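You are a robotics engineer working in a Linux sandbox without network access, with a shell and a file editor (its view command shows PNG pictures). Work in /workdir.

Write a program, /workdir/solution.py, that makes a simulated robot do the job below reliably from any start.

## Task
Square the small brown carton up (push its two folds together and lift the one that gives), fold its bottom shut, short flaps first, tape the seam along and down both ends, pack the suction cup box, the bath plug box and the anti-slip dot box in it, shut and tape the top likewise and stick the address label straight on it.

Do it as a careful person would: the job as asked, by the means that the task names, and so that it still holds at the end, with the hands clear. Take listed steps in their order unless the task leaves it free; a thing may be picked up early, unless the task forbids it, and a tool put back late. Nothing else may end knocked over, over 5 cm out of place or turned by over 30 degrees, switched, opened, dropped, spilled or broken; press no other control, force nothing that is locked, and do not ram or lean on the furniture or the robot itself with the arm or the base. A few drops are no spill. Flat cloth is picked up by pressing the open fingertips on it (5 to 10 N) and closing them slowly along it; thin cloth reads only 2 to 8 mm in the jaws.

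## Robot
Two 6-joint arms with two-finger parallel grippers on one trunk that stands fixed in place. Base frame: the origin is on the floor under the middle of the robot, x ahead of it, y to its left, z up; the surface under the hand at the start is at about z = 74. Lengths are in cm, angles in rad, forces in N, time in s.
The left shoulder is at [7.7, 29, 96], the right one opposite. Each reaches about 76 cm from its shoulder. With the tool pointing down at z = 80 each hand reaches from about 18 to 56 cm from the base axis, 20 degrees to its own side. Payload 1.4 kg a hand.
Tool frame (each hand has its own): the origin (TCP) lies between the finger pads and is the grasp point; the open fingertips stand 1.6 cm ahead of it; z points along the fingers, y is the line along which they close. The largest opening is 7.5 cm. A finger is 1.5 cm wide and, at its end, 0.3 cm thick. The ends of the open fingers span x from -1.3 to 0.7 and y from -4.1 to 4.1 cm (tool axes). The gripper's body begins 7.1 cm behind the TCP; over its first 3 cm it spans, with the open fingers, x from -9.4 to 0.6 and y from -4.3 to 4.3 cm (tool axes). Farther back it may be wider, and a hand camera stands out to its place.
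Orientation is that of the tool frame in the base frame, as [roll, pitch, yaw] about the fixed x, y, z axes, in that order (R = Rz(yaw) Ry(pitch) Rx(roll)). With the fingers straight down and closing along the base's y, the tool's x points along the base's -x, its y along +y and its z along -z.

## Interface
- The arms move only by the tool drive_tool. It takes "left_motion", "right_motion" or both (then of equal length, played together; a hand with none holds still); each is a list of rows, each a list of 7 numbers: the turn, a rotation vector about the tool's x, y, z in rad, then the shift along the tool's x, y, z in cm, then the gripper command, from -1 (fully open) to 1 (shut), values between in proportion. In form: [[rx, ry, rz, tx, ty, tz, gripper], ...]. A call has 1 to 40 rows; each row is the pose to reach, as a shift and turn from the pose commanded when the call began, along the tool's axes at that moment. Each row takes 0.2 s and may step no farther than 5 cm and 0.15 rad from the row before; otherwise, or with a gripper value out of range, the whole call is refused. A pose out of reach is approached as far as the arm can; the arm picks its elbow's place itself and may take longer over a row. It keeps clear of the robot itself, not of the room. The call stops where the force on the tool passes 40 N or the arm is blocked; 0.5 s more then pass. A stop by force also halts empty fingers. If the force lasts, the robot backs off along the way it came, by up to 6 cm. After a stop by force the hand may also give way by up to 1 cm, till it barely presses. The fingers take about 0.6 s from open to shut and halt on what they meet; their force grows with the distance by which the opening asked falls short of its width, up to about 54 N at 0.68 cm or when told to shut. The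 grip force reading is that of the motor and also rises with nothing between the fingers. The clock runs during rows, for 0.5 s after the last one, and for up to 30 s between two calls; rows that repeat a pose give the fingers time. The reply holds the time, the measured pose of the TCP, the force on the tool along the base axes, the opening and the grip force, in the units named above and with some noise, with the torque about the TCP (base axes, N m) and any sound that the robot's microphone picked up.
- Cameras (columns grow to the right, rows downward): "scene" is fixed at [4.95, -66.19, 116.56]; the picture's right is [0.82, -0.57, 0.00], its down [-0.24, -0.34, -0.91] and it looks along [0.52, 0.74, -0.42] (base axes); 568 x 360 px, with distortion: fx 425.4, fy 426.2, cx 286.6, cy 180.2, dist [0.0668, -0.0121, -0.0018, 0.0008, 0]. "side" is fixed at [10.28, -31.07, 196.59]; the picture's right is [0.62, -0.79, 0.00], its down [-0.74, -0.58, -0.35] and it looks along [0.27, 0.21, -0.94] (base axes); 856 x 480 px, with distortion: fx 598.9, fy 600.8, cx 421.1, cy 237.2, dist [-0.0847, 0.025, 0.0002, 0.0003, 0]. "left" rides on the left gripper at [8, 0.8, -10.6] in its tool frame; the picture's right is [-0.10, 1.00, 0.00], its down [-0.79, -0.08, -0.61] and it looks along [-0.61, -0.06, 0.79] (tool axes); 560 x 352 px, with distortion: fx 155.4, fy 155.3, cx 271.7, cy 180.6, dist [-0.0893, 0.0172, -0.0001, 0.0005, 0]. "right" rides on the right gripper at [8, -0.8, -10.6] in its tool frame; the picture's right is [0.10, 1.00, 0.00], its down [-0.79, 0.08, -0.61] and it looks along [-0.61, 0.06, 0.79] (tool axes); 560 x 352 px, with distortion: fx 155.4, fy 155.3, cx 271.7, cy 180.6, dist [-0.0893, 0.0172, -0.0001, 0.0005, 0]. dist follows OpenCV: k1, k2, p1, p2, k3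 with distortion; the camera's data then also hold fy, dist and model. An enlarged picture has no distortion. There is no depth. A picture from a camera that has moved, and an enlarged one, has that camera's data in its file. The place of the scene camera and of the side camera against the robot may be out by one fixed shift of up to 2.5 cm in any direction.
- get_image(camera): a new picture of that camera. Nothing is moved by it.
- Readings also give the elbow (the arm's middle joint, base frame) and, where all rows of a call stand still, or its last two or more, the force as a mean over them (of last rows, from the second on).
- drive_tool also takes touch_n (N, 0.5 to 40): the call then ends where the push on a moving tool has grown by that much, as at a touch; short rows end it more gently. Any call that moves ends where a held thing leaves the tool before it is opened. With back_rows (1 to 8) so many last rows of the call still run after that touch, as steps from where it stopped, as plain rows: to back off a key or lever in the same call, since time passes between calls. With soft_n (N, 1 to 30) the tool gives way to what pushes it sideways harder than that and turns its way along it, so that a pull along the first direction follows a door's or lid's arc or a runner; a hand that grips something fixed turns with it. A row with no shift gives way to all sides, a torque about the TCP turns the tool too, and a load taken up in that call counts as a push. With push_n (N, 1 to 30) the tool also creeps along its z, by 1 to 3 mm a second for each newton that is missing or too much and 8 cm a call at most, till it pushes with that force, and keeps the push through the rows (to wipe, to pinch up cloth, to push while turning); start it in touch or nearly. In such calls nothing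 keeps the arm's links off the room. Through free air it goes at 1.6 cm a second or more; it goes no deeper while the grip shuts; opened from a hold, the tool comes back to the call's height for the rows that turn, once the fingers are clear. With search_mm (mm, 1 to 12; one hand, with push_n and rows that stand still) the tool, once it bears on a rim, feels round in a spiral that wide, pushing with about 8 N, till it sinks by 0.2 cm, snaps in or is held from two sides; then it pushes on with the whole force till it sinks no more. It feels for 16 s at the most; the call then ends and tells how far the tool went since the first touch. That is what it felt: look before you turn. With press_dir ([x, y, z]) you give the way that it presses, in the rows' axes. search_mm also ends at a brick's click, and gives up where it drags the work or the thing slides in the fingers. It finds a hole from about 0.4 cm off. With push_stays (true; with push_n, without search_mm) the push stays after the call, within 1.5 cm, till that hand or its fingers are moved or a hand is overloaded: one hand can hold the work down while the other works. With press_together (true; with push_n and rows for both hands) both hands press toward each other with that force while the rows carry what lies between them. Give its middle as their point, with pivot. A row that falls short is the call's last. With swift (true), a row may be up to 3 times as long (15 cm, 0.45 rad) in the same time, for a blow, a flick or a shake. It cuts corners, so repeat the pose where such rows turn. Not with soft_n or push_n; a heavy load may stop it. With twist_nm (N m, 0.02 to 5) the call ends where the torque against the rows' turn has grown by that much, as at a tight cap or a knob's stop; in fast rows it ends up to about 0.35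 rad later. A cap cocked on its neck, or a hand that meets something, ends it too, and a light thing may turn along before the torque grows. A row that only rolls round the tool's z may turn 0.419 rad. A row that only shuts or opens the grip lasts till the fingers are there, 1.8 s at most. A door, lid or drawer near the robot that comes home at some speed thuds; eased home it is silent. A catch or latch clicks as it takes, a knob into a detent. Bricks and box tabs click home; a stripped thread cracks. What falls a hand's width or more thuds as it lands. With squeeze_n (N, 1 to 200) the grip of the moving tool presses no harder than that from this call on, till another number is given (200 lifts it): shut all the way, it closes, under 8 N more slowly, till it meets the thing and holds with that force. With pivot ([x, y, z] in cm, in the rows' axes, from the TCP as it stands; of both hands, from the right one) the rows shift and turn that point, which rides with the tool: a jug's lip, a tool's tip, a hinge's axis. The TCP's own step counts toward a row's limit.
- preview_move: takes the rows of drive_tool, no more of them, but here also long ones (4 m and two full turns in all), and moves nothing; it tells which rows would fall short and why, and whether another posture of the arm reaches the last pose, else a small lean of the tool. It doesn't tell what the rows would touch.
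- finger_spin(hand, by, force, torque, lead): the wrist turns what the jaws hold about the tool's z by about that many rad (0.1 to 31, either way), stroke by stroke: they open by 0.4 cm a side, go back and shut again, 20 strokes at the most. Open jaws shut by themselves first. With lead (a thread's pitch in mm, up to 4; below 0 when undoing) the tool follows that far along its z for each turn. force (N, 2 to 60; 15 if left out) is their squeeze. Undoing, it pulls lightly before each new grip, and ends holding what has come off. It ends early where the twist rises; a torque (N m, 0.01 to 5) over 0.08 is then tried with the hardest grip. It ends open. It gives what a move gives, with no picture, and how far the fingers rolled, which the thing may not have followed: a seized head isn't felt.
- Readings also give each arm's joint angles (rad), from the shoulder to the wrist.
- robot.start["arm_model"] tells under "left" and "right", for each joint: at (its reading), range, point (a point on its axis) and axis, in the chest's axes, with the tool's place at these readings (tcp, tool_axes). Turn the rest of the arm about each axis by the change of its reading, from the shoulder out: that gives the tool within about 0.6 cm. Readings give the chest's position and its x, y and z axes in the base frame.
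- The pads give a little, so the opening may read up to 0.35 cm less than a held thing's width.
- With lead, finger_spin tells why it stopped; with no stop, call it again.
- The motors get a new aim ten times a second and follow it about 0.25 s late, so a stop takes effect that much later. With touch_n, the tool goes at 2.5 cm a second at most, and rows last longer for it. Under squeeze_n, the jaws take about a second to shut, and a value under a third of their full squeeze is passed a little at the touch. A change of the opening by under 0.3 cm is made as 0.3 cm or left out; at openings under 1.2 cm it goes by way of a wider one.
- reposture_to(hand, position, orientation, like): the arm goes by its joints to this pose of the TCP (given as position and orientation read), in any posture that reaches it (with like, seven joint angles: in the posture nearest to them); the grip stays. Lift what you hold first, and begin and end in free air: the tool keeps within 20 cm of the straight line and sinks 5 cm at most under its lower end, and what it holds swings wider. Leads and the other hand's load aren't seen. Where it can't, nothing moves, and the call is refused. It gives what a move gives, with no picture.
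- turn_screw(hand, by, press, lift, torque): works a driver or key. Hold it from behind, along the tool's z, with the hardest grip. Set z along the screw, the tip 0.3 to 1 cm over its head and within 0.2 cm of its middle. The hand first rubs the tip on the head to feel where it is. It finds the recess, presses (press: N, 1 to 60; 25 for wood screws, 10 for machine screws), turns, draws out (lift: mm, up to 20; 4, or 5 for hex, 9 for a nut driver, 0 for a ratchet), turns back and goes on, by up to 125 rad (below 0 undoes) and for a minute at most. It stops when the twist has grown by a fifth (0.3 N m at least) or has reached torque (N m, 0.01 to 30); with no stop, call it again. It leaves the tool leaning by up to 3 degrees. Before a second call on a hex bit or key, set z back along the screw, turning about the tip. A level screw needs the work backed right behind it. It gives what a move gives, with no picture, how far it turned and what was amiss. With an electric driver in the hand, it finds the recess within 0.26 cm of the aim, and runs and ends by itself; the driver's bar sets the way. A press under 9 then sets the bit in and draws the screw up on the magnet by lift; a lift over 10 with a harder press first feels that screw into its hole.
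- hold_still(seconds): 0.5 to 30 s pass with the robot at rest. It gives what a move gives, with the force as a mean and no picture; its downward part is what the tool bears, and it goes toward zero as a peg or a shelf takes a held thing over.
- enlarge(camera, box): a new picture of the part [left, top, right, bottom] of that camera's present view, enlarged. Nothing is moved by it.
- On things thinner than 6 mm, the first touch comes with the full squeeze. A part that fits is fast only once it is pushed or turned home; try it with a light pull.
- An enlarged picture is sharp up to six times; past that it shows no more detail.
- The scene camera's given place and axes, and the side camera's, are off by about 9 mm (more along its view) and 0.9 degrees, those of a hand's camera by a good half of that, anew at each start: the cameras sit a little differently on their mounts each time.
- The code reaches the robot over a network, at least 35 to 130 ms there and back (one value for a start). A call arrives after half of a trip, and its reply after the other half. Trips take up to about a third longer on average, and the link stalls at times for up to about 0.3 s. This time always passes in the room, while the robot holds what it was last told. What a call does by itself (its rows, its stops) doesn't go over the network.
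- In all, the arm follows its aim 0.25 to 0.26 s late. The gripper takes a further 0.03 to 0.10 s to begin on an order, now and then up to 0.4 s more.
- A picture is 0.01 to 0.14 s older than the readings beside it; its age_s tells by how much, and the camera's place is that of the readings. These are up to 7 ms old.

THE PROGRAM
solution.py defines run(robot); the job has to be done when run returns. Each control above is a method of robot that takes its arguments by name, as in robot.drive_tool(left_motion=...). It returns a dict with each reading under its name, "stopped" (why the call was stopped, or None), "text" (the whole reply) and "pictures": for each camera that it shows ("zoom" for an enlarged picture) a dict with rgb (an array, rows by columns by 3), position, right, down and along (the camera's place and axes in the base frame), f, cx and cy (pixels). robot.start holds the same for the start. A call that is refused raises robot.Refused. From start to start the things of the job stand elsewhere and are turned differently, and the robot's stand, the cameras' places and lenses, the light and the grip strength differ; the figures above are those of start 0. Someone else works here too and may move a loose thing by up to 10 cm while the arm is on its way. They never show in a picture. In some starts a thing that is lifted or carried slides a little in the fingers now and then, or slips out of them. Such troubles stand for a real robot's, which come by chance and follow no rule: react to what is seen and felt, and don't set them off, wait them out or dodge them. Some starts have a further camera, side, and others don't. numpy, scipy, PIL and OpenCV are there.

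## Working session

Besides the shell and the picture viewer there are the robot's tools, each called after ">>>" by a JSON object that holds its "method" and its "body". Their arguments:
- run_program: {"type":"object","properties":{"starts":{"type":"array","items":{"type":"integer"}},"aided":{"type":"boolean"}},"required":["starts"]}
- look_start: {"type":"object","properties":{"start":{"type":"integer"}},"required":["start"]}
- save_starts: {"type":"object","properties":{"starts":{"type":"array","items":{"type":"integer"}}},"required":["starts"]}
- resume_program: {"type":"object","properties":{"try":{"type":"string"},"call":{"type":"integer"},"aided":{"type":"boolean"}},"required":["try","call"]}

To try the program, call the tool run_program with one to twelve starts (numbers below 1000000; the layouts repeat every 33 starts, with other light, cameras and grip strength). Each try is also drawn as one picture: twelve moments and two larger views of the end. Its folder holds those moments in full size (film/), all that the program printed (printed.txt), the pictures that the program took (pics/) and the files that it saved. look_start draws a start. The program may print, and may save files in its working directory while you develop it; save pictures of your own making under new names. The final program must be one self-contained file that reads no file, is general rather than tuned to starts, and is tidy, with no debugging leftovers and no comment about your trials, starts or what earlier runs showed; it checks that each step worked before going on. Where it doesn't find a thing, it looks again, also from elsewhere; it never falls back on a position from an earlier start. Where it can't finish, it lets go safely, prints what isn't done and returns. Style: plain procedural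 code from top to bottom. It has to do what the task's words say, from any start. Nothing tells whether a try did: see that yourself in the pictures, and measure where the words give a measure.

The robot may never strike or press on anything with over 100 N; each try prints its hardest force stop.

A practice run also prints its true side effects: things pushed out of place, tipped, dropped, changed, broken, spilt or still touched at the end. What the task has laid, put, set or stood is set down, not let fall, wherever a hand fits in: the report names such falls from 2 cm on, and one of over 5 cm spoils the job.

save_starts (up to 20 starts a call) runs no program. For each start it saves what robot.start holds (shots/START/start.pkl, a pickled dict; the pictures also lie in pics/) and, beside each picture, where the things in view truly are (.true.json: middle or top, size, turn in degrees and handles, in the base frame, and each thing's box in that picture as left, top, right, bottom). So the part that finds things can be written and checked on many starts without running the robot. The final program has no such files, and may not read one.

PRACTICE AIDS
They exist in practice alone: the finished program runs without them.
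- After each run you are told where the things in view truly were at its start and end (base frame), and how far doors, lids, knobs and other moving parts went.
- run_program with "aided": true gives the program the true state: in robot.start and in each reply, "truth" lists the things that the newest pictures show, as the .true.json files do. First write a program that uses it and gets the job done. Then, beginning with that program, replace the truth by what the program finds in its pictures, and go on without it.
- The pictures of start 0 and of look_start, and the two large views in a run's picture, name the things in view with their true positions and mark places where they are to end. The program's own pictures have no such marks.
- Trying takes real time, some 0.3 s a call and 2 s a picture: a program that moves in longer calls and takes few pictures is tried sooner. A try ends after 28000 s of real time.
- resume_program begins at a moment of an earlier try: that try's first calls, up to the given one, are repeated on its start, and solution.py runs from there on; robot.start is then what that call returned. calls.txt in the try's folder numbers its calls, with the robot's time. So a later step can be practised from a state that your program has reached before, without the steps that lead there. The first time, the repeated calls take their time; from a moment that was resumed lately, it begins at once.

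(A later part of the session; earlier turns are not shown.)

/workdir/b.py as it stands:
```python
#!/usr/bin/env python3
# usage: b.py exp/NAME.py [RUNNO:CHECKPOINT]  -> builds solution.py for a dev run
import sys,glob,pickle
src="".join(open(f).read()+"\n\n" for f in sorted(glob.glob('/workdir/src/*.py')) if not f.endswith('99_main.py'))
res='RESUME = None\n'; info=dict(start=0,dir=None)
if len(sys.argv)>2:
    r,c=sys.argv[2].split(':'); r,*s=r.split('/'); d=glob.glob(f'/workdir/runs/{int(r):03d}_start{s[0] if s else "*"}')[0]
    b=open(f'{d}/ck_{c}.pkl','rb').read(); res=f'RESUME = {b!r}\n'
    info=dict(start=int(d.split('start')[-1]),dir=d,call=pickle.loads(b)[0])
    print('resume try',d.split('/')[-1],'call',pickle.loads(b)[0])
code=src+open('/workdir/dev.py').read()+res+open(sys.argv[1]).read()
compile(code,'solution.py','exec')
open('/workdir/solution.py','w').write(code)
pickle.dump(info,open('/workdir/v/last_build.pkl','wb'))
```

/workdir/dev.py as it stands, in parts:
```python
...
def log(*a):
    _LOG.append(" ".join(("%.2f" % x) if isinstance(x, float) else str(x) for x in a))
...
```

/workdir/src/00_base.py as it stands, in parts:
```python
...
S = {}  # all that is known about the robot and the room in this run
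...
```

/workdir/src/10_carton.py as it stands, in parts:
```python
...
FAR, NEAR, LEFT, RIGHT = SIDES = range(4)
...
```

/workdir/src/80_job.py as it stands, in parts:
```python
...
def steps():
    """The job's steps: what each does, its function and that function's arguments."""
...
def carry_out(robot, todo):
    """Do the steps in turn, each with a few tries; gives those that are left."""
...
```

```bash
cd /workdir && cp solution.py old/final_088.py && ls runs/088_start394 | head; ls runs/088_start394/pics | wc -l; tail -60 runs/088_start394/calls.txt | cut -c1-220; cat src/40_fold.py
```

```text
calls.txt
film
film.png
pics
printed.txt
solution.py
548
574 1058.3 s drive_tool
575 1059.1 s drive_tool
576 1060.0 s drive_tool
577 1061.2 s drive_tool
578 1062.3 s drive_tool
579 1063.1 s drive_tool
580 1064.0 s drive_tool
581 1070.4 s drive_tool
582 1074.3 s drive_tool
583 1079.8 s drive_tool
584 1083.9 s drive_tool
585 1084.0 s get_image
586 1084.2 s get_image
587 1084.4 s get_image
588 1084.6 s get_image
589 1100.0 s drive_tool
590 1100.1 s get_image
591 1100.3 s get_image
592 1100.5 s get_image
593 1100.8 s get_image
594 1103.6 s drive_tool
595 1105.7 s drive_tool
596 1110.3 s drive_tool
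597 1111.8 s drive_tool
598 1113.4 s drive_tool
599 1113.6 s get_image
600 1113.8 s get_image
601 1114.0 s get_image
602 1114.2 s get_image
603 1120.2 s drive_tool
604 1120.4 s get_image
605 1120.6 s get_image
606 1120.8 s get_image
607 1121.0 s get_image
608 1127.9 s drive_tool
609 1130.0 s drive_tool
610 1130.1 s get_image
611 1130.4 s get_image
612 1130.6 s get_image
613 1130.8 s get_image
614 1134.5 s drive_tool
615 1135.4 s drive_tool
616 1136.3 s drive_tool
617 1137.1 s drive_tool
618 1138.4 s drive_tool
619 1139.4 s drive_tool
620 1140.3 s drive_tool
621 1141.1 s drive_tool
622 1142.4 s drive_tool
623 1143.4 s drive_tool
624 1144.3 s drive_tool
625 1145.2 s drive_tool
626 1150.6 s drive_tool
627 1153.7 s drive_tool
628 1158.7 s drive_tool
629 1162.4 s drive_tool
630 1162.5 s get_image
631 1162.7 s get_image
632 1162.9 s get_image
633 1163.1 s get_image
# ---------------------------------------------------------------- folding the flaps

CREASED = 33  # a long flap that has been pressed shut springs back no farther than this


def on_flap(C, theta, side, angle, along=0.0, off=0.3):
    """A point on a flap's outer face and the way to push it shut."""
    hinge, axis, out, normal, _ = flap(side, theta, angle)
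    radius = np.interp(angle, (40, 90, 130), (6.2, 5.0, 5.9))
    return at(C, hinge + out * radius + normal * off + axis * along), -C[:3, :3] @ normal


def sides_for(C, theta, sides):
    """Which hand takes which of two opposite flaps."""
    return dict(zip(HANDS, sorted(sides, key=lambda side: -at(C, wall(side, theta)[0]) @ vec(0.2, 1, 0))))


def push_flaps(robot, pose, angles, forces):
    """Fold two flaps toward each other; `pose` gives a hand's pose, its touching point and the way to push at an angle.

    Each hand's force is tuned on the way to what its flap needs. Gives the angle where a hand was blocked, or else the last one."""
    aside = dict.fromkeys(HANDS, 0.0)
    for angle in angles:
        wanted, share = {hand: pose(hand, angle) for hand in HANDS}, np.interp(angle, (0, 20, 90), (0, 0.8, 1))
        for _ in range(4):
            pushing = [[bearing(hand, T, way * forces[hand] * share + aside[hand], point)] for hand, (T, point, way) in wanted.items()]
            if move_both(robot, *pushing, cm=1.2)["stopped"]:
                return angle - 1
            short_by = []
            for hand, (T, point, way) in wanted.items():
                miss = at(T, point) - at(S["pose"][hand], point)
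                lag = miss @ unit(way)
                forces[hand] = float(np.clip(forces[hand] + 2.0 * lag, 2.0, 16.0))
                aside[hand] = np.clip(0.7 * aside[hand] + 2.0 * (miss - lag * unit(way)), -4, 4)
                short_by.append(np.linalg.norm(miss - min(lag, 0) * unit(way)))
            flap_state(robot, angle, short_by, forces)  #DEV
            if max(short_by) < 1.0:
                break
        if max(short_by) > 3.0:
            return angle - 1
    return angles[-1]


def short_flap_pose(C, theta, side, hold, angle, off=0.3):
    """The open hand folds a short flap with its inner finger; the outer one ends outside the wall."""
    along, sign, splay, lean_high, lean_low = hold
    point, way = on_flap(C, theta, side, angle, along, off)
    _, axis, normal, _, _ = wall(side, theta)
    axis, normal = C[:3, :3] @ axis, C[:3, :3] @ normal
    lean = np.interp(angle, (45, 90), (lean_high, lean_low))
    z = -UP * cos(lean) - sign * axis * sin(lean) - normal * sin(splay)
    T = tool(point, z, cross(normal, z) * np.sign(cross(normal, z) @ axis) * sign)
    finger = vec(0, -3.9 * np.sign(T[:3, 1] @ normal), 1.6)
    return tip_at(point, T[:3, :3], finger), finger, way


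def plan_short_flaps(C, theta):
    """The hold of each hand with the most room to spare, and that room."""
    who, far, best = sides_for(C, theta, (LEFT, RIGHT)), fixtures(), (-9.0, None)
    angles = (0, 45, 90, 130)
    near = [packed(carton_blocks(C, theta, (0, 0, a, a))) for a in angles]
    for along in (-3.5, 3.5):
        found = {}
        for hand, side in who.items():
            options = []
            for sign in (1, -1):
                for splay in (0, 12):
                    def spare(lean, keys):
                        return min(margin(hand, short_flap_pose(C, theta, side, (along, sign, splay, lean, lean), angles[k], 2.5 if k == 0 else 0.8)[0],
                                          far, near[k], 7.5, FINGERS) for k in keys)
                    high = max((min(spare(lean, (0, 1)), 1.5) - abs(lean) / 100, lean) for lean in range(-40, 41, 10))
                    low = max((min(spare(lean, (2, 3)), 1.5) - abs(lean) / 100, lean) for lean in range(-20, 21, 5))
                    options.append((min(high[0], low[0]) - splay / 100, (along, sign, splay, high[1], low[1])))
            found[hand] = max(options)
        worth = min(worth for worth, _ in found.values())
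        if worth > best[0]:
            best = worth, {hand: hold for hand, (_, hold) in found.items()}
    return best


def fold_short_flaps(robot):
    """Fold both short flaps in and squeeze each against its wall, so that they stay down."""
    who = sides_for(*carton(), (LEFT, RIGHT))
    worth, holds = plan_short_flaps(*carton())
    log("! short", float(worth), *holds.values())  #DEV

    def pose(hand, angle, off=0.3):
        return short_flap_pose(*carton(), who[hand], holds[hand], angle, off)

    travel_both(robot, {hand: pose(hand, 0, 2.5)[0] for hand in HANDS}, dict.fromkeys(HANDS, OPEN))
    confirm(robot, "carton")
    forces = dict.fromkeys(HANDS, 5.5)
    if push_flaps(robot, pose, (15, 30, 45, 60, 75), forces) < 75 or min(forces.values()) < 2.5 and numbers_of("carton")[SHORT_FLAPS].max() < 25:
        raise Failed("the fingers missed the short flaps")
    numbers_of("carton")[SHORT_FLAPS] = 60
    if push_flaps(robot, pose, (90, 110, 130), forces) < 130:
        raise Failed("something blocks the short flaps")
    pressed = {hand: bearing(hand, pose(hand, 130)[0], -UP * 3) for hand in HANDS}
    drive(robot, {hand: line(S["aim"][hand], pressed[hand], least=8) for hand in HANDS}, dict.fromkeys(HANDS, gap_command(2.3 if S["lower flaps"] else 1.7)), squeeze_n=30)
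    wait(robot, 4)
    carton_state(robot, "pinched"); state(robot)  #DEV
    drive(robot, {hand: [pose(hand, 130)[0]] * 3 for hand in HANDS}, dict.fromkeys(HANDS, OPEN), squeeze_n=200)
    move_both(robot, *[[pose(hand, angle)[0] for angle in (110, 90, 70, 50)] for hand in HANDS], cm=1.5)
    numbers_of("carton")[SHORT_FLAPS] = 90


def palm_pose(C, theta, side, hold, angle, off=0.3):
    """The open hand leans away from a flap: its upper fingertip folds the flap, its lower one passes down outside the wall."""
    sign, splay, lean = hold
    point, way = on_flap(C, theta, side, angle, 0, off)
    axis, normal = (C[:3, :3] @ v for v in wall(side, theta)[1:3])
    y = sign * (normal * cos(splay) - UP * sin(splay))
    z = -(UP * cos(splay) + normal * sin(splay)) * cos(lean) + axis * sin(lean)
    finger = vec(0, -3.9 * sign, 1.6)
    return tool(point, z, cross(y, z), finger), finger, way


def plan_long_flaps(C, theta):
    """The hold of each hand with the most room to spare, and that room."""
    who, far, found = sides_for(C, theta, (FAR, NEAR)), fixtures(), {}
    stages = [(angle, off, packed(carton_blocks(C, theta, (angle, angle, 90, 90)))) for angle, off in ((0, 2.8), (45, 0.3), (90, 0))]
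    for hand, side in who.items():
        options = []
        for hold in product((1, -1), (30, 35, 40, 45, 50), range(-60, 61, 10)):
            spare = min(margin(hand, palm_pose(C, theta, side, hold, angle, off)[0], far, near, 7.5) for angle, off, near in stages)
            if spare > -1:
                T, finger, _ = palm_pose(C, theta, side, hold, 90)
                spare = min(spare, margin(hand, bearing(hand, T, -UP * 10, finger), far, None, 7.5) - 0.5)
            options.append((min(spare, 1.5) - abs(hold[2]) / 150 + (hold[1] - 50) / 30, hold))
        found[hand] = max(options)
    return min(worth for worth, _ in found.values()), {hand: hold for hand, (_, hold) in found.items()}


def fold_long_flaps(robot):
    """Crease both long flaps shut; they spring half open again. A hand whose flap is creased already backs the carton up."""
    who = sides_for(*carton(), (FAR, NEAR))
    worth, holds = plan_long_flaps(*carton())
    log("! long", float(worth), *holds.values())  #DEV

    def pose(hand, angle, off=0.3):
        return palm_pose(*carton(), who[hand], holds[hand], angle, off)

    def pushing(hand, angle):
        T, finger, way = pose(hand, angle)
        return (T, finger, way) if numbers_of("carton")[FLAPS][who[hand]] < CREASED else (pose(hand, 92)[0], finger, way * vec(1, 1, 0) - UP)

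    travel_both(robot, {hand: pose(hand, 0, 2.8)[0] for hand in HANDS}, dict.fromkeys(HANDS, OPEN))
    confirm(robot, "carton")
    last = push_flaps(robot, pushing, (10, 22, 35, 48, 60, 72, 84, 94, 96), dict.fromkeys(HANDS, 7.0))
    wait(robot, 3)
    carton_state(robot, "pressed")  #DEV
    move_both(robot, *[[pose(hand, min(angle, last), off)[0] for angle, off in ((90, 0.3), (65, 0.6), (35, 1), (0, 1))] for hand in HANDS], cm=1.0)
    numbers_of("carton")[LONG_FLAPS] = last / 2
    look(robot, "carton", [carton_but(LONG_FLAPS, angles) for angles in ((45, 10), (10, 45), (10, 10))])
    if last < 70 or numbers_of("carton")[LONG_FLAPS].min() < CREASED:
        raise Failed("the long flaps do not stay half shut")
```

View /workdir/runs/088_start394/film.png

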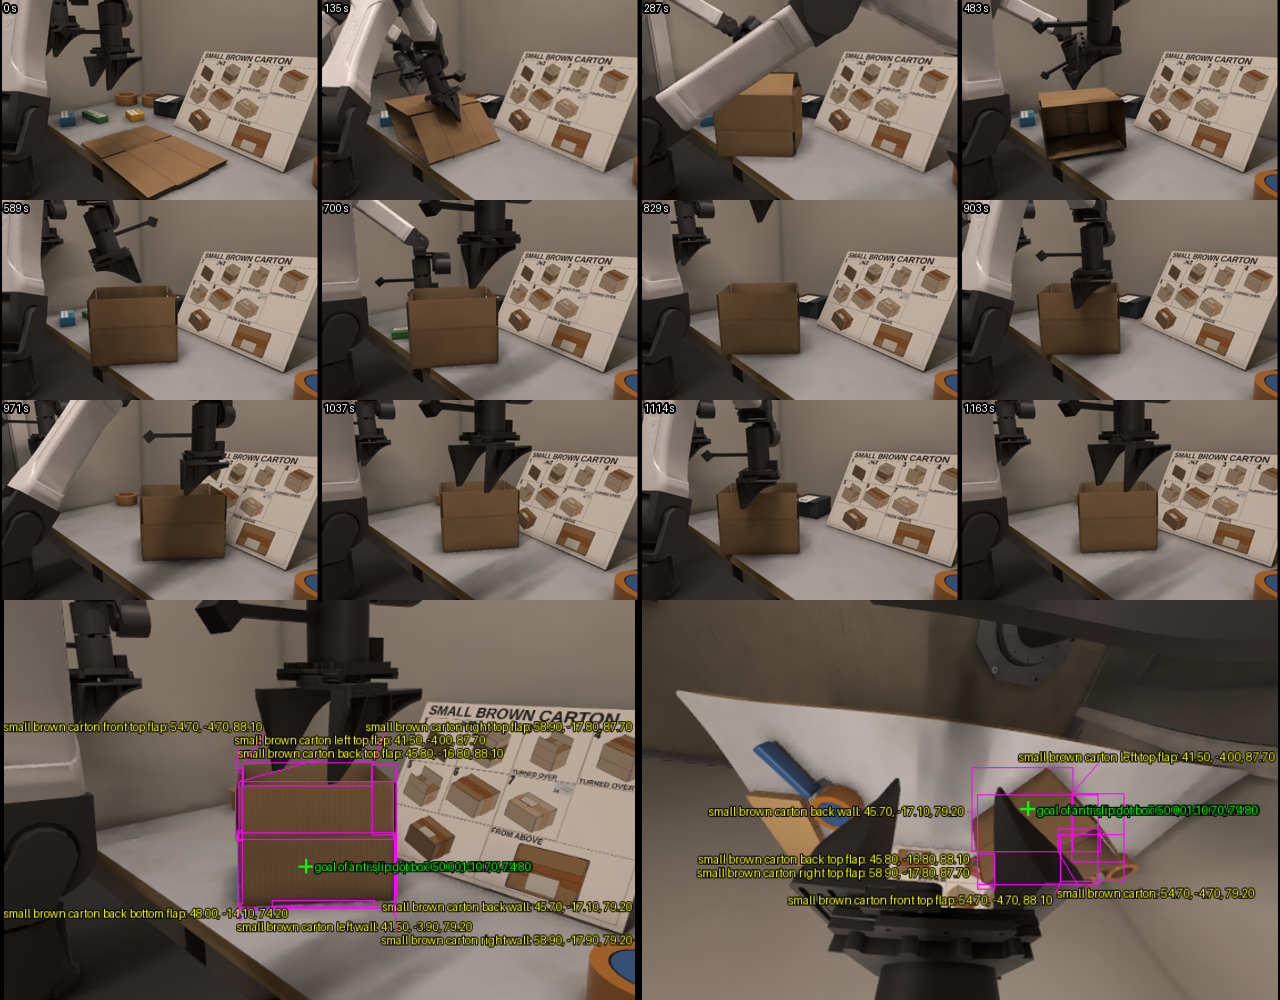

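```bash
cd /workdir && ls runs/088_start394/pics | tail -24; cat > v/mont.py <<'E'
import sys,cv2,numpy as np
ims=[cv2.imread(p) for p in sys.argv[2:]]
W=760
ims=[cv2.resize(i,(W,int(i.shape[0]*W/i.shape[1])),interpolation=cv2.INTER_CUBIC) for i in ims]
H=max(i.shape[0] for i in ims)
ims=[np.pad(i,((0,H-i.shape[0]),(0,0),(0,0))) for i in ims]
if len(ims)%2: ims.append(ims[0]*0)
cv2.imwrite(sys.argv[1],np.vstack([np.hstack(ims[i:i+2]) for i in range(0,len(ims),2)]))
E
```

```text
628_scene.json
628_scene.png
629_right.json
629_right.png
630_left.json
630_left.png
631_side.json
631_side.png
634_scene.json
634_scene.png
635_right.json
635_right.png
636_left.json
636_left.png
637_side.json
637_side.png
654_scene.json
654_scene.png
655_right.json
655_right.png
656_left.json
656_left.png
657_side.json
657_side.png
```

```bash
cd /workdir && d=runs/088_start394/pics; python v/mont.py v/m.jpg $d/634_scene.png $d/635_right.png $d/636_left.png $d/637_side.png; cat $d/635_right.json
```

```text
{"position": [45.48, -27.13, 100.71], "right": [-0.7837, 0.6212, -0.0017], "down": [0.4087, 0.5176, 0.7517], "along": [0.4679, 0.5884, -0.6595], "f": 155.4, "cx": 271.7, "cy": 180.6, "fy": 155.3, "dist": [-0.0893, 0.0172, -0.0001, 0.0005, 0], "model": "radial", "age_s": 0.022}
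```

View /workdir/v/m.jpg

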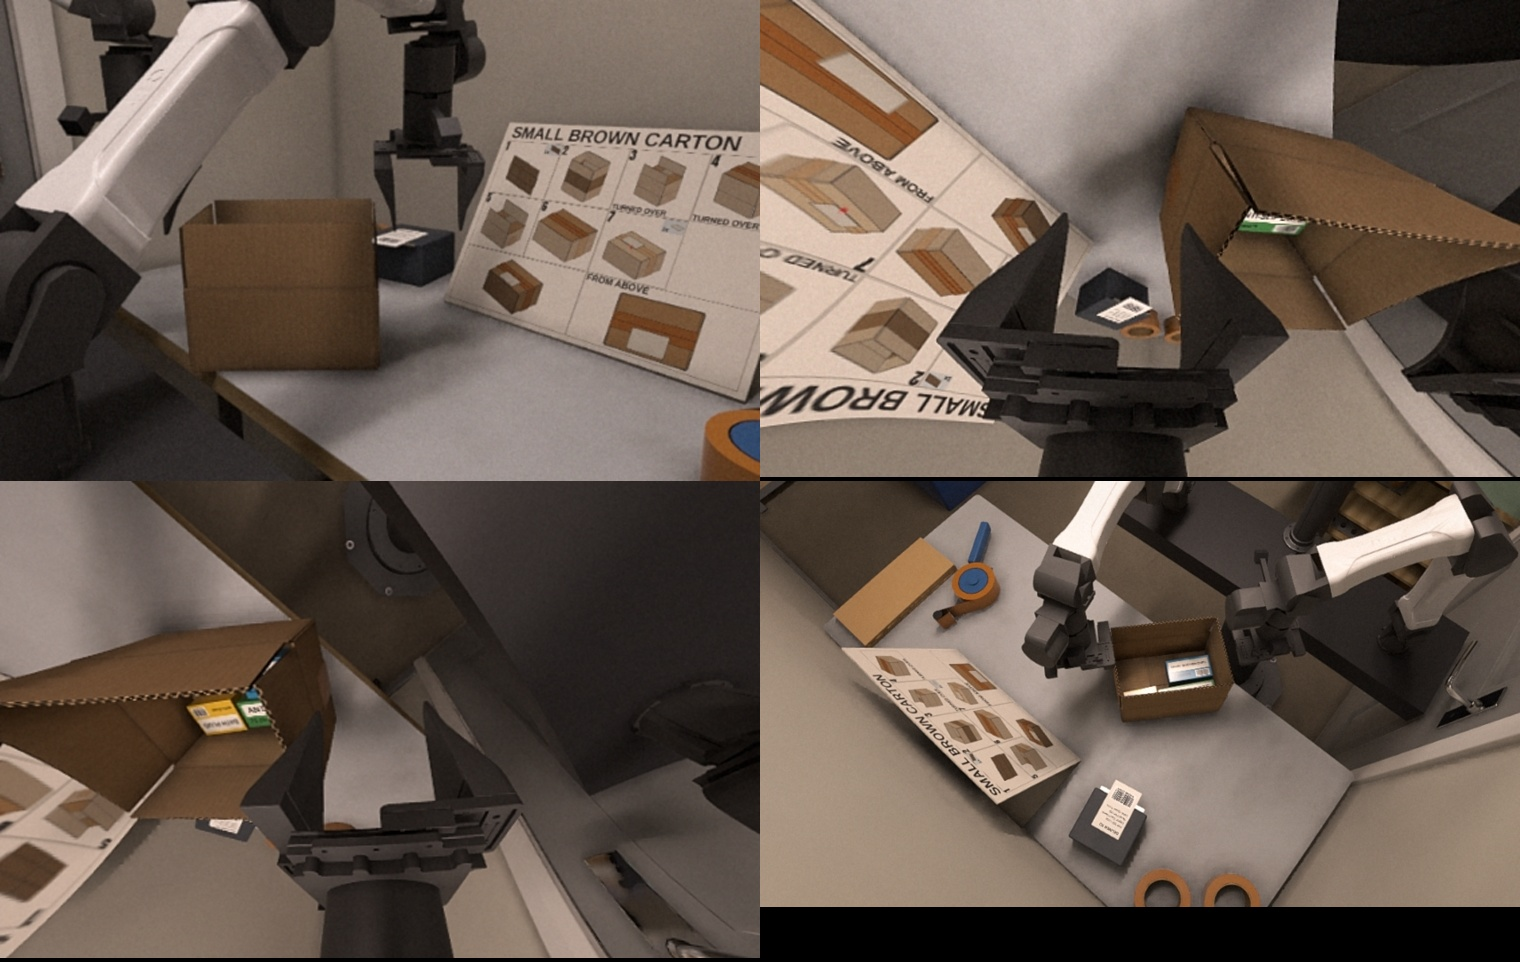

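View /workdir/runs/088_start398/film.png

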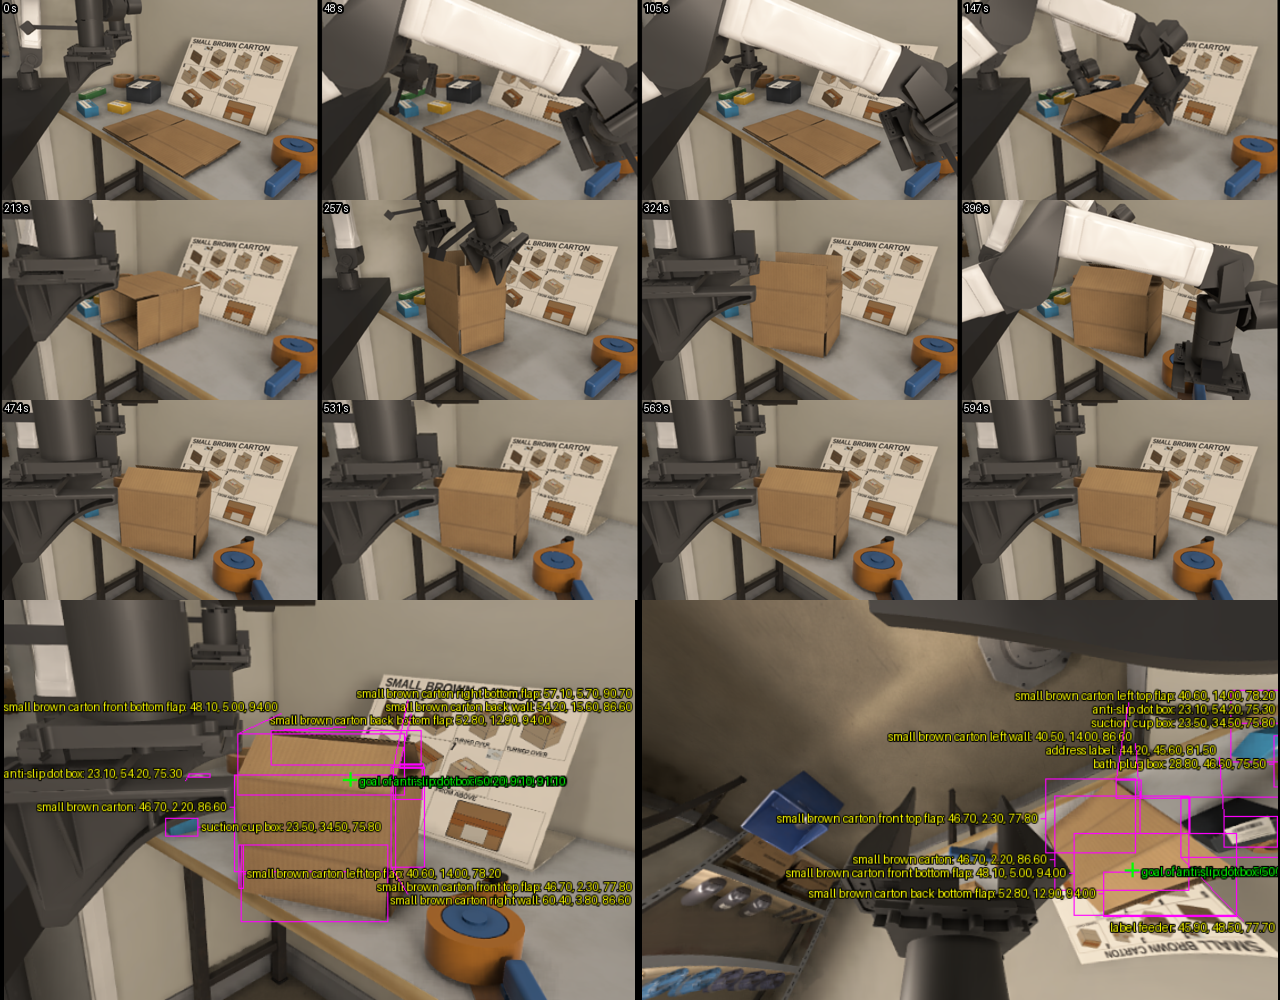

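```bash
cd /workdir && cat > exp/side.py <<'E'
def experiment(robot):
    left = carry_out(robot, steps()[S.get("step", 0):])
    log("! LEFT", [s[0] for s in left][:1])
E
./b.py exp/side.py; cat src/37_hold.py
```

```text
# ---------------------------------------------------------------- picking up and setting down
# A grip is the tool's pose in the frame of a thing's foot.


def handling(name):
    """A thing's width between the fingers, the squeeze for it, its weight and its outline as balls in the frame of its foot."""
    if name == "gun":
        return HANDLE_WIDE, 200, GUN_WEIGHT, GUN_BALLS
    long, wide, high = GOODS[name][1]
    return wide, 12, 0.4, np.array([(x * (long - high) / 2, y * (wide - high) / 2, high / 2, 0.6 * high) for x in (-1, -0.5, 0, 0.5, 1) for y in (-1, 1)])


def outline(name, F):
    B = handling(name)[3]
    return np.column_stack([at(F, B[:, :3]), B[:, 3]])


def opening(name):
    return min(7.5, handling(name)[0] + 4)


def around(name):
    """The room round a thing that is to be gripped; the fingers may come close to the table."""
    return room(name, "table", more=[block(frame(None, (0, 0, TABLE - 11)), (300, 300, 20))])


def grip_room(hand, name, place, grip, far):
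    """The room to spare for taking a thing from a place or setting it down there."""
    T, spare = on_table(place) @ grip, 2.0
    for by in (0, -5 * T[:3, 2], 5 * UP, -3 * T[:3, 2], -1.5 * T[:3, 2]):
        spare = min(spare, margin(hand, shifted(T, by), far, None, opening(name))) if spare > 0 else spare
    return spare


def carrying(hand, F, force=(0, 0, 0), point=(0, 0, 0)):
    """The pose to command so that a held thing's foot stands at F and a point of it pushes with a force."""
    T, lift = F @ grip_of(hand), UP * handling(S["held"][hand]["name"])[2]
    return bearing(hand, T, force + lift, at(inv(T) @ F, point), cross(F[:3, :3] @ (CENTRE_OF_WEIGHT - point), lift) / 100)


def tip_over(robot, hand, name):
    """Tilt a gripped box that stands on its narrow side till it sinks onto a broad one."""
    (_, wide, high), far, T = GOODS[name][1], around(name), S["aim"][hand]
    place = vec(*T[:2, 3], numbers_of(name)[2])

    def tilted(spin, way, share, back=0.0):
        edge = frame(None, (0, way * high / 2, 0))
        F = on_table(place + (0, 0, spin * share)) @ edge @ frame(turn((-way, 0, 0), 50 * share)) @ inv(edge)
        return F @ inv(on_table(place)) @ T @ frame(None, (0, 0, -back))

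    def worth(option):
        return min(1.5, *[margin(hand, tilted(*option, *stage), far, None, high + 1) for stage in ((0.5, 0), (1, 0), (1, 5))]) - abs(option[0]) / 100

    spin, way = max(product(range(-90, 91, 30), (1, -1)), key=worth)
    log("! tip", spin, way, worth((spin, way)))  #DEV
    move(robot, hand, *[tilted(spin, way, share) for share in np.linspace(0.2, 1, 5)], cm=1, rad=0.07)
    set_grip(robot, hand, gap_command(high + 1), squeeze_n=200)
    move(robot, hand, tilted(spin, way, 1, 5), cm=0.7)
    numbers_of(name)[:] = *at(on_table(place + (0, 0, spin)), (0, way * (wide + high) / 2, 0))[:2], place[2] + spin


def grasp(robot, hand, name, grip):
    """Close the fingers on a thing."""
    width, squeeze, _, _ = handling(name)
    for tries_left in (2, 1, 0):
        T = on_table(numbers_of(name)) @ grip
        make_way(robot, hand, T)
        travel(robot, hand, shifted(T, -T[:3, 2] * 5), gap_command(opening(name)))
        if stayed(robot, name):
            break
        log("! moved", name, numbers_of(name))  #DEV
        if not tries_left or grip_room(hand, name, numbers_of(name), grip, around(name)) < -0.1:
            raise Failed("the %s was moved" % name)
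    F = on_table(numbers_of(name))
    S["homes"].setdefault(name, numbers_of(name).copy())
    move(robot, hand, F @ grip @ frame(None, (0, 0, -4)))
    settle(robot, hand, F @ grip)
    set_grip(robot, hand, SHUT, 6, squeeze_n=squeeze)
    state(robot, "gripped", [hand])  #DEV
    if name in GOODS and abs(S["gap"][hand] - GOODS[name][1][2]) < 0.7:
        tip_over(robot, hand, name)
        raise Failed("the %s stood on its side" % name)
    if abs(S["gap"][hand] - width) > 0.8:
        set_grip(robot, hand, gap_command(opening(name)), squeeze_n=200)
        raise Failed("the fingers missed the %s" % name)
    grip = frame(grip[:3, :3], at(inv(F), S["pose"][hand][:3, 3]) * vec(1, 0, 1) + grip[:3, 3] * vec(0, 1, 0))
    S["held"][hand] = dict(S["things"].pop(name), name=name, grip=grip)
    S["load"][hand] = outline(name, inv(grip))


def take(robot, hand, name, grip):
    grasp(robot, hand, name, grip)
    move(robot, hand, *[carrying(hand, on_table(S["held"][hand]["numbers"], height)) for height in (0, 4)])


def lost(hand):
    return S["gap"][hand] < handling(S["held"][hand]["name"])[0] - 1


def grip_of(hand):
    if lost(hand):
        raise Failed("the %s slipped from the fingers" % S["held"][hand]["name"])
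    return S["held"][hand]["grip"]


def see_grip(robot, hand, least=0.0):
    """See how a held thing sits in the fingers; tells whether it has slid by more than `least` cm, and takes note of it then."""
    held, load = S["held"][hand], S["load"].pop(hand)
    views = [snapshot(robot, camera) for camera in S["cameras"] if camera != other(hand)]
    views = [dict(view, hidden=arms_in(view)) for view in views]
    S["load"][hand] = load
    T, parts = S["pose"][hand], [(inv(grip_of(hand)) @ inv(on_table(np.zeros(3))) @ P, half, kind) for P, half, kind in held["shape"](np.zeros(3))]
    guesses = [(1 - abs(rise) / 40, np.r_[0, 0, 0, T[2, :3] * rise]) for rise in ((0, -1.5, 1.5, -3) if held["name"] == "gun" else (0,))]
    best_fit(views, "in hand", lambda numbers: [(T @ nudge(numbers) @ P, half, kind) for P, half, kind in parts], guesses, (0.7, 4, 0.7, 0.7, 0.05, 0.7))
    keep_look(robot, "in hand", views, hand)  #DEV
    seen = S["things"].pop("in hand")
    grip = held["grip"] @ inv(nudge(seen["numbers"]))
    slid = seen["share"] > 0.4 and np.linalg.norm((inv(grip) - inv(held["grip"]))[:3, 3]) > least
    if slid:
        held["grip"] = grip
    return slid


def release(robot, hand, gap):
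    """Open the fingers; what they held counts as lying on the table under them."""
    held = S["held"].pop(hand)
    F = S["pose"][hand] @ inv(held["grip"])
    add_thing(held["name"], held["shape"], (*F[:2, 3], yaw_of(F[:3, 0])))
    del S["load"][hand]
    set_grip(robot, hand, gap_command(gap), squeeze_n=200)


def let_go(robot, hand):
    release(robot, hand, opening(S["held"][hand]["name"]))
    move(robot, hand, S["aim"][hand] @ frame(None, (0, 0, -5)))


def set_down(robot, hand, place):
    make_way(robot, hand, on_table(place) @ grip_of(hand))
    travel(robot, hand, carrying(hand, on_table(place, 4)))
    move(robot, hand, carrying(hand, on_table(place, 0.5)), on_table(place) @ grip_of(hand), cm=1.2)
    let_go(robot, hand)


def track(start, end):
    """Places on the straight way between two."""
    return [start + vec(*(end - start)[:2], wrap(end[2] - start[2])) * t for t in np.linspace(0, 1, 9)]


def slides(grip):
    """A thing that is gripped far from its middle stays on the table."""
    return abs(grip[0, 3]) > 10


def slide(robot, hand, place):
    poses = [on_table(step) @ grip_of(hand) for step in track(S["held"][hand]["numbers"], place)]
    make_way(robot, hand, *poses)
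    move(robot, hand, *poses, cm=1.5)
    settle(robot, hand, poses[-1], 0.4)
    let_go(robot, hand)


def shifting_room(hand, name, place, grip, far):
    """The room to spare for bringing a thing to a place."""
    spare = grip_room(hand, name, place, grip, far)
    if spare > 0 and slides(grip):
        places, beside_it = track(numbers_of(name), place), room(name, "table")
        clear = [distances(outline(name, on_table(step)), beside_it).min() for step in places]
        spare = min(min(clear) + 1 - min(clear[0], clear[-1], 1.5), *[grip_room(hand, name, step, grip, far) for step in places])
    return spare


def shift(robot, name, grips, places):
    """Move a thing to the best of some places, which come with a liking each; grips come with a hand and a liking each."""
    def ease(spare):
        return 4 * min(spare, 0.8) + spare / 2 if spare > 0 else -np.inf

    far, best = around(name), (-np.inf,)
    places = sorted(places, key=lambda pair: -pair[1])
    feet = np.array([on_table(place) for place, _ in places]).reshape(-1, 4, 4)
    for hand, grip, bonus in sorted(grips, key=lambda option: -option[2]):
        start = ease(grip_room(hand, name, numbers_of(name), grip, far))
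        for place, liking in compress(places, within_reach(hand, feet @ grip)):
            if start + liking + bonus <= best[0]:
                break
            worth = min(start, ease(shifting_room(hand, name, place, grip, far))) + liking + bonus
            if worth > best[0]:
                best = worth, hand, grip, place
                S["dev"] = "ease %.1f bonus %.1f" % (worth - liking - bonus, bonus)  #DEV
    if len(best) == 1:
        S["stuck"].add(name)
        raise Failed("the %s is out of reach" % name)
    _, hand, grip, place = best
    log("! shift", name, hand, S["dev"], numbers_of(name).round(), place.round(), "slide" * int(slides(grip)))  #DEV
    (grasp if slides(grip) else take)(robot, hand, name, grip)
    (slide if slides(grip) else set_down)(robot, hand, place)
    look(robot, name)


def box_grip(name, sign, along, lean, tilt):
    """Tool pose across a box."""
    height = GOODS[name][1][2] - 0.2 - abs(lean) / 90
    return frame(turn((1, 0, 0), tilt), (sign * along, 0, height)) @ tool((0, 0, 0), (sign * sin(lean), 0, -cos(lean)), (sign, 0, 0))


def pass_box(robot, name, liking):
    """Move a box to the free place that a function likes best; where that gives nothing, the box must not lie."""
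    far, places = room(name, "table"), []
    for x, y in product(range(14, 66, 3), range(-58, 60, 3)):
        for place in [vec(x, y, yaw) for yaw in range(0, 180, 30) if over_table((x, y, 0)) > 4.5]:
            worth = distances(outline(name, on_table(place)), far).min() > 2 and liking(place)
            places += [(place + (0, 0, half_turn), worth) for half_turn in (0, 180) if worth]
    grips = [(hand, box_grip(name, sign, along, lean, tilt), -abs(along) / 5 - abs(lean) / 60 - abs(tilt) / 12)
             for hand, sign, along, lean, tilt in product(HANDS, (1, -1), (0, 2, -2), (0, 15, -15, 30, -30, -45, -60), (0, 15, -15, 25, -25))]
    shift(robot, name, grips, places)


def clear_away(robot, blocks):
    """Move the boxes out of some blocks; one that cannot be got at counts as stuck in the next tries."""
    zone = packed(blocks)

    def clearance(name, place):
        return distances(outline(name, on_table(place)), zone).min()

    def liking(name, place):
        return clearance(name, place) > 2.5 and 5 + min(clearance(name, place), 8) / 8 - np.hypot(*(place - numbers_of(name))[:2]) / 25

    for name in sorted((name for name in GOODS if name in S["things"].keys() - S["stuck"]), key=lambda name: -clearance(name, numbers_of(name))):
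        if clearance(name, numbers_of(name)) < 1:
            look(robot, name)
            pass_box(robot, name, lambda place: liking(name, place))
```

>>> {"method": "run_program", "body": {"starts": [394,398], "aided": true}}

```text
start 394: the program ran to its end; ended at 413 s after 147 calls; force stops 1, the hardest at 97 N; side effects: order carton left bottom is still touched; order carton right bottom is still touched; picture: runs/089_start394/film.png
truly, at the start (base frame, cm): suction cup box middle [37.6, 27.2, 75.8], turned 68.0 degrees; small brown carton inside top [38.6, -7.8, 81.8], turned -95.0 degrees; bath plug box middle [58.7, 11.9, 75.5], turned 73.0 degrees; anti-slip dot box middle [46.9, 22.9, 75.3], turned -89.0 degrees; address label middle [70.6, 5.3, 81.5], turned -79.0 degrees; small brown carton front bottom flap middle [34.1, -7.4, 74.2], turned to 0.0 degrees (shut 90.0, open 0.0); small brown carton left bottom flap middle [34.8, -4.0, 74.8], turned to 0.0 degrees (shut 90.0, open 0.0); small brown carton back bottom flap middle [32.9, -22.4, 75.1], turned to 0.0 degrees (shut 90.0, open 0.0); small brown carton left wall middle [43.3, -4.7, 74.8], turned to 2.0 degrees (shut 90.0, open 0.0); small brown carton back wall middle [41.8, -23.1, 75.1], turned to 178.0 degrees (shut 90.0, open 0.0); small brown carton right bottom flap middle [33.0, -25.9, 74.4], turned to -0.0 degrees (shut 90.0, open 0.0); small brown carton right wall middle [41.5, -26.6, 74.4], turned to 2.0 degrees (shut 90.0, open 0.0); small brown carton left top flap middle [51.8, -5.4, 74.8], turned to 0.0 degrees (shut 90.0, open 0.0); small brown carton front top flap middle [51.9, -8.9, 74.2], turned to 0.0 degrees (shut 90.0, open 0.0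); small brown carton back top flap middle [50.6, -23.8, 75.1], turned to 0.0 degrees (shut 90.0, open 0.0); small brown carton right top flap middle [49.9, -27.3, 74.4], turned to -0.0 degrees (shut 90.0, open 0.0)
truly, at the end (base frame, cm): small brown carton middle [31.6, -8.6, 86.7], turned -46.0 degrees; suction cup box middle [37.6, 27.2, 75.8], turned 68.0 degrees; small brown carton inside top [37.1, -3.3, 91.2], turned -46.0 degrees; bath plug box middle [58.7, 12.0, 75.5], turned 73.0 degrees; anti-slip dot box middle [46.9, 22.9, 75.3], turned -89.0 degrees; address label middle [70.6, 5.3, 81.5], turned -79.0 degrees; small brown carton left wall middle [29.6, 4.5, 86.8], turned to 87.0 degrees (shut 90.0, open 0.0); small brown carton left bottom flap middle [30.5, 3.5, 87.9], turned to 158.4 degrees (shut 90.0, open 0.0); small brown carton right wall middle [45.1, -11.6, 86.6], turned to 87.0 degrees (shut 90.0, open 0.0); small brown carton right bottom flap middle [43.0, -9.1, 89.4], turned to 120.3 degrees (shut 90.0, open 0.0); small brown carton left top flap middle [29.6, 4.5, 78.3], turned to 0.3 degrees (shut 90.0, open 0.0); small brown carton right top flap middle [45.1, -11.5, 78.2], turned to -0.0 degrees (shut 90.0, open 0.0); small brown carton front bottom flap middle [31.5, -8.7, 95.6], turned to -1.3 degrees (shut 90.0, open 0.0); small brown carton front top flap middle [31.6, -8.5, 77.8], turned to 1.1 degrees (shut 90.0, open 0.0); small brown carton back wall middle [43.1, 1.5, 86.7], turned to 93.0 degrees (shut 90.0, open 0.0); small brown carton back bottom flap middle [43.1, 1.5, 95.6], turned to 0.5 degrees (shut 90.0, open 0.0)
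truly, parts that move: small brown carton front bottom flap turns from 90 (shut) to 0 (open) degrees: 0 at the start, -7.7 to 0.1 on the way, -1.3 at the end; small brown carton left bottom flap turns from 90 (shut) to 0 (open) degrees: 0 at the start, 0 to 169.5 on the way, 158.4 at the end; small brown carton back bottom flap turns from 90 (shut) to 0 (open) degrees: 0 at the start, -7.6 to 3.8 on the way, 0.5 at the end; small brown carton left wall turns from 90 (shut) to 0 (open) degrees: 2 at the start, 2 to 135 on the way, 87 at the end; small brown carton back wall turns from 90 (shut) to 0 (open) degrees: 178 at the start, 45 to 178 on the way, 93 at the end; small brown carton right bottom flap turns from 90 (shut) to 0 (open) degrees: -0 at the start, -0 to 137.2 on the way, 120.3 at the end; small brown carton right wall turns from 90 (shut) to 0 (open) degrees: 2 at the start, 2 to 135 on the way, 87 at the end; small brown carton left top flap turns from 90 (shut) to 0 (open) degrees: 0 at the start, 0 to 0.4 on the way, 0.3 at the end
Could not fold the short bottom flaps: something blocks the short flaps.
Could not get clear: the right hand finds no free way.
Could not get clear: the left hand finds no free way.
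Could not fold the short bottom flaps: the left hand finds no free way.
Could not get clear: the right hand finds no free way.
Could not get clear: the left hand finds no free way.
Could not fold the short bottom flaps: the left hand finds no free way.
Could not get clear: the right hand finds no free way.
Could not get clear: the left hand finds no free way.
Could not fold the short bottom flaps: the left hand finds no free way.
Could not get clear: the right hand finds no free way.
Could not get clear: the left hand finds no free way.
Could not fold the short bottom flaps: the left hand finds no free way.
Could not get clear: the right hand finds no free way.
Could not get clear: the left hand finds no free way.
Could not fold the short bottom flaps: the left hand finds no free way.
Could not get clear: the right hand finds no free way.
Could not get clear: the left hand finds no free way.

start 398: the program ran to its end; ended at 1165 s after 597 calls; force stops 0; side effects: none; picture: runs/089_start398/film.png
truly, at the start (base frame, cm): small brown carton middle [47.0, 17.4, 74.2], turned -54.0 degrees; suction cup box middle [23.5, 34.5, 75.8], turned 117.0 degrees; small brown carton inside top [43.4, 14.8, 81.8], turned -54.0 degrees; bath plug box middle [35.6, 35.3, 75.5], turned 142.0 degrees; anti-slip dot box middle [23.1, 54.2, 75.3], turned 54.0 degrees; address label middle [44.2, 45.6, 81.5], turned -30.0 degrees; label feeder middle [45.9, 48.5, 77.7], turned -30.0 degrees; small brown carton front bottom flap middle [39.8, 12.2, 74.2], turned to 0.0 degrees (shut 90.0, open 0.0); small brown carton left bottom flap middle [38.0, 15.3, 74.8], turned to 0.0 degrees (shut 90.0, open 0.0); small brown carton back bottom flap middle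 [48.6, 0.1, 75.1], turned to 0.0 degrees (shut 90.0, open 0.0); small brown carton left wall middle [44.9, 20.3, 74.8], turned to 2.0 degrees (shut 90.0, open 0.0); small brown carton right bottom flap middle [50.9, -2.5, 74.4], turned to -0.0 degrees (shut 90.0, open 0.0); small brown carton left top flap middle [51.8, 25.3, 74.8], turned to 0.0 degrees (shut 90.0, open 0.0); small brown carton front top flap middle [54.2, 22.6, 74.2], turned to 0.0 degrees (shut 90.0, open 0.0); small brown carton back wall middle [55.8, 5.3, 75.1], turned to 178.0 degrees (shut 90.0, open 0.0); small brown carton right wall middle [57.8, 2.4, 74.4], turned to 2.0 degrees (shut 90.0, open 0.0)
truly, at the end (base frame, cm): small brown carton middle [52.8, 13.0, 79.2], turned -32.0 degrees; address label middle [47.3, 3.9, 84.5], turned -122.0 degrees; small brown carton left top flap middle [42.7, 10.4, 83.9], turned to 90.0 degrees (shut 90.0, open 0.0); small brown carton left wall middle [39.4, 12.3, 79.2], turned to 88.2 degrees (shut 90.0, open 0.0); label feeder middle [45.9, 48.5, 77.7], turned -30.0 degrees; small brown carton front top flap middle [50.8, 9.8, 84.3], turned to 90.2 degrees (shut 90.0, open 0.0); small brown carton back top flap middle [47.0, 3.0, 84.3], turned to 90.3 degrees (shut 90.0, open 0.0); small brown carton back wall middle [45.0, -0.2, 79.2], turned to 91.8 degrees (shut 90.0, open 0.0); small brown carton right top flap middle [55.1, 2.4, 83.9], turned to 90.0 degrees (shut 90.0, open 0.0); small brown carton back bottom flap middle [47.0, 3.0, 74.2], turned to 90.0 degrees (shut 90.0, open 0.0)
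truly, parts that move: small brown carton front bottom flap turns from 90 (shut) to 0 (open) degrees: 0 at the start, 0 to 90.5 on the way, 90.1 at the end; small brown carton left bottom flap turns from 90 (shut) to 0 (open) degrees: 0 at the start, 0 to 161.2 on the way, 89.8 at the end; small brown carton back bottom flap turns from 90 (shut) to 0 (open) degrees: 0 at the start, -8.8 to 90.5 on the way, 90 at the end; small brown carton left wall turns from 90 (shut) to 0 (open) degrees: 2 at the start, 2 to 135 on the way, 88.2 at the end; small brown carton right bottom flap turns from 90 (shut) to 0 (open) degrees: -0 at the start, -0 to 168.3 on the way, 89.8 at the end; small brown carton left top flap turns from 90 (shut) to 0 (open) degrees: 0 at the start, 0 to 149.2 on the way, 90 at the end; small brown carton front top flap turns from 90 (shut) to 0 (open) degrees: 0 at the start, -21.2 to 90.3 on the way, 90.2 at the end; small brown carton back wall turns from 90 (shut) to 0 (open) degrees: 178 at the start, 45 to 178 on the way, 91.8 at the end
```

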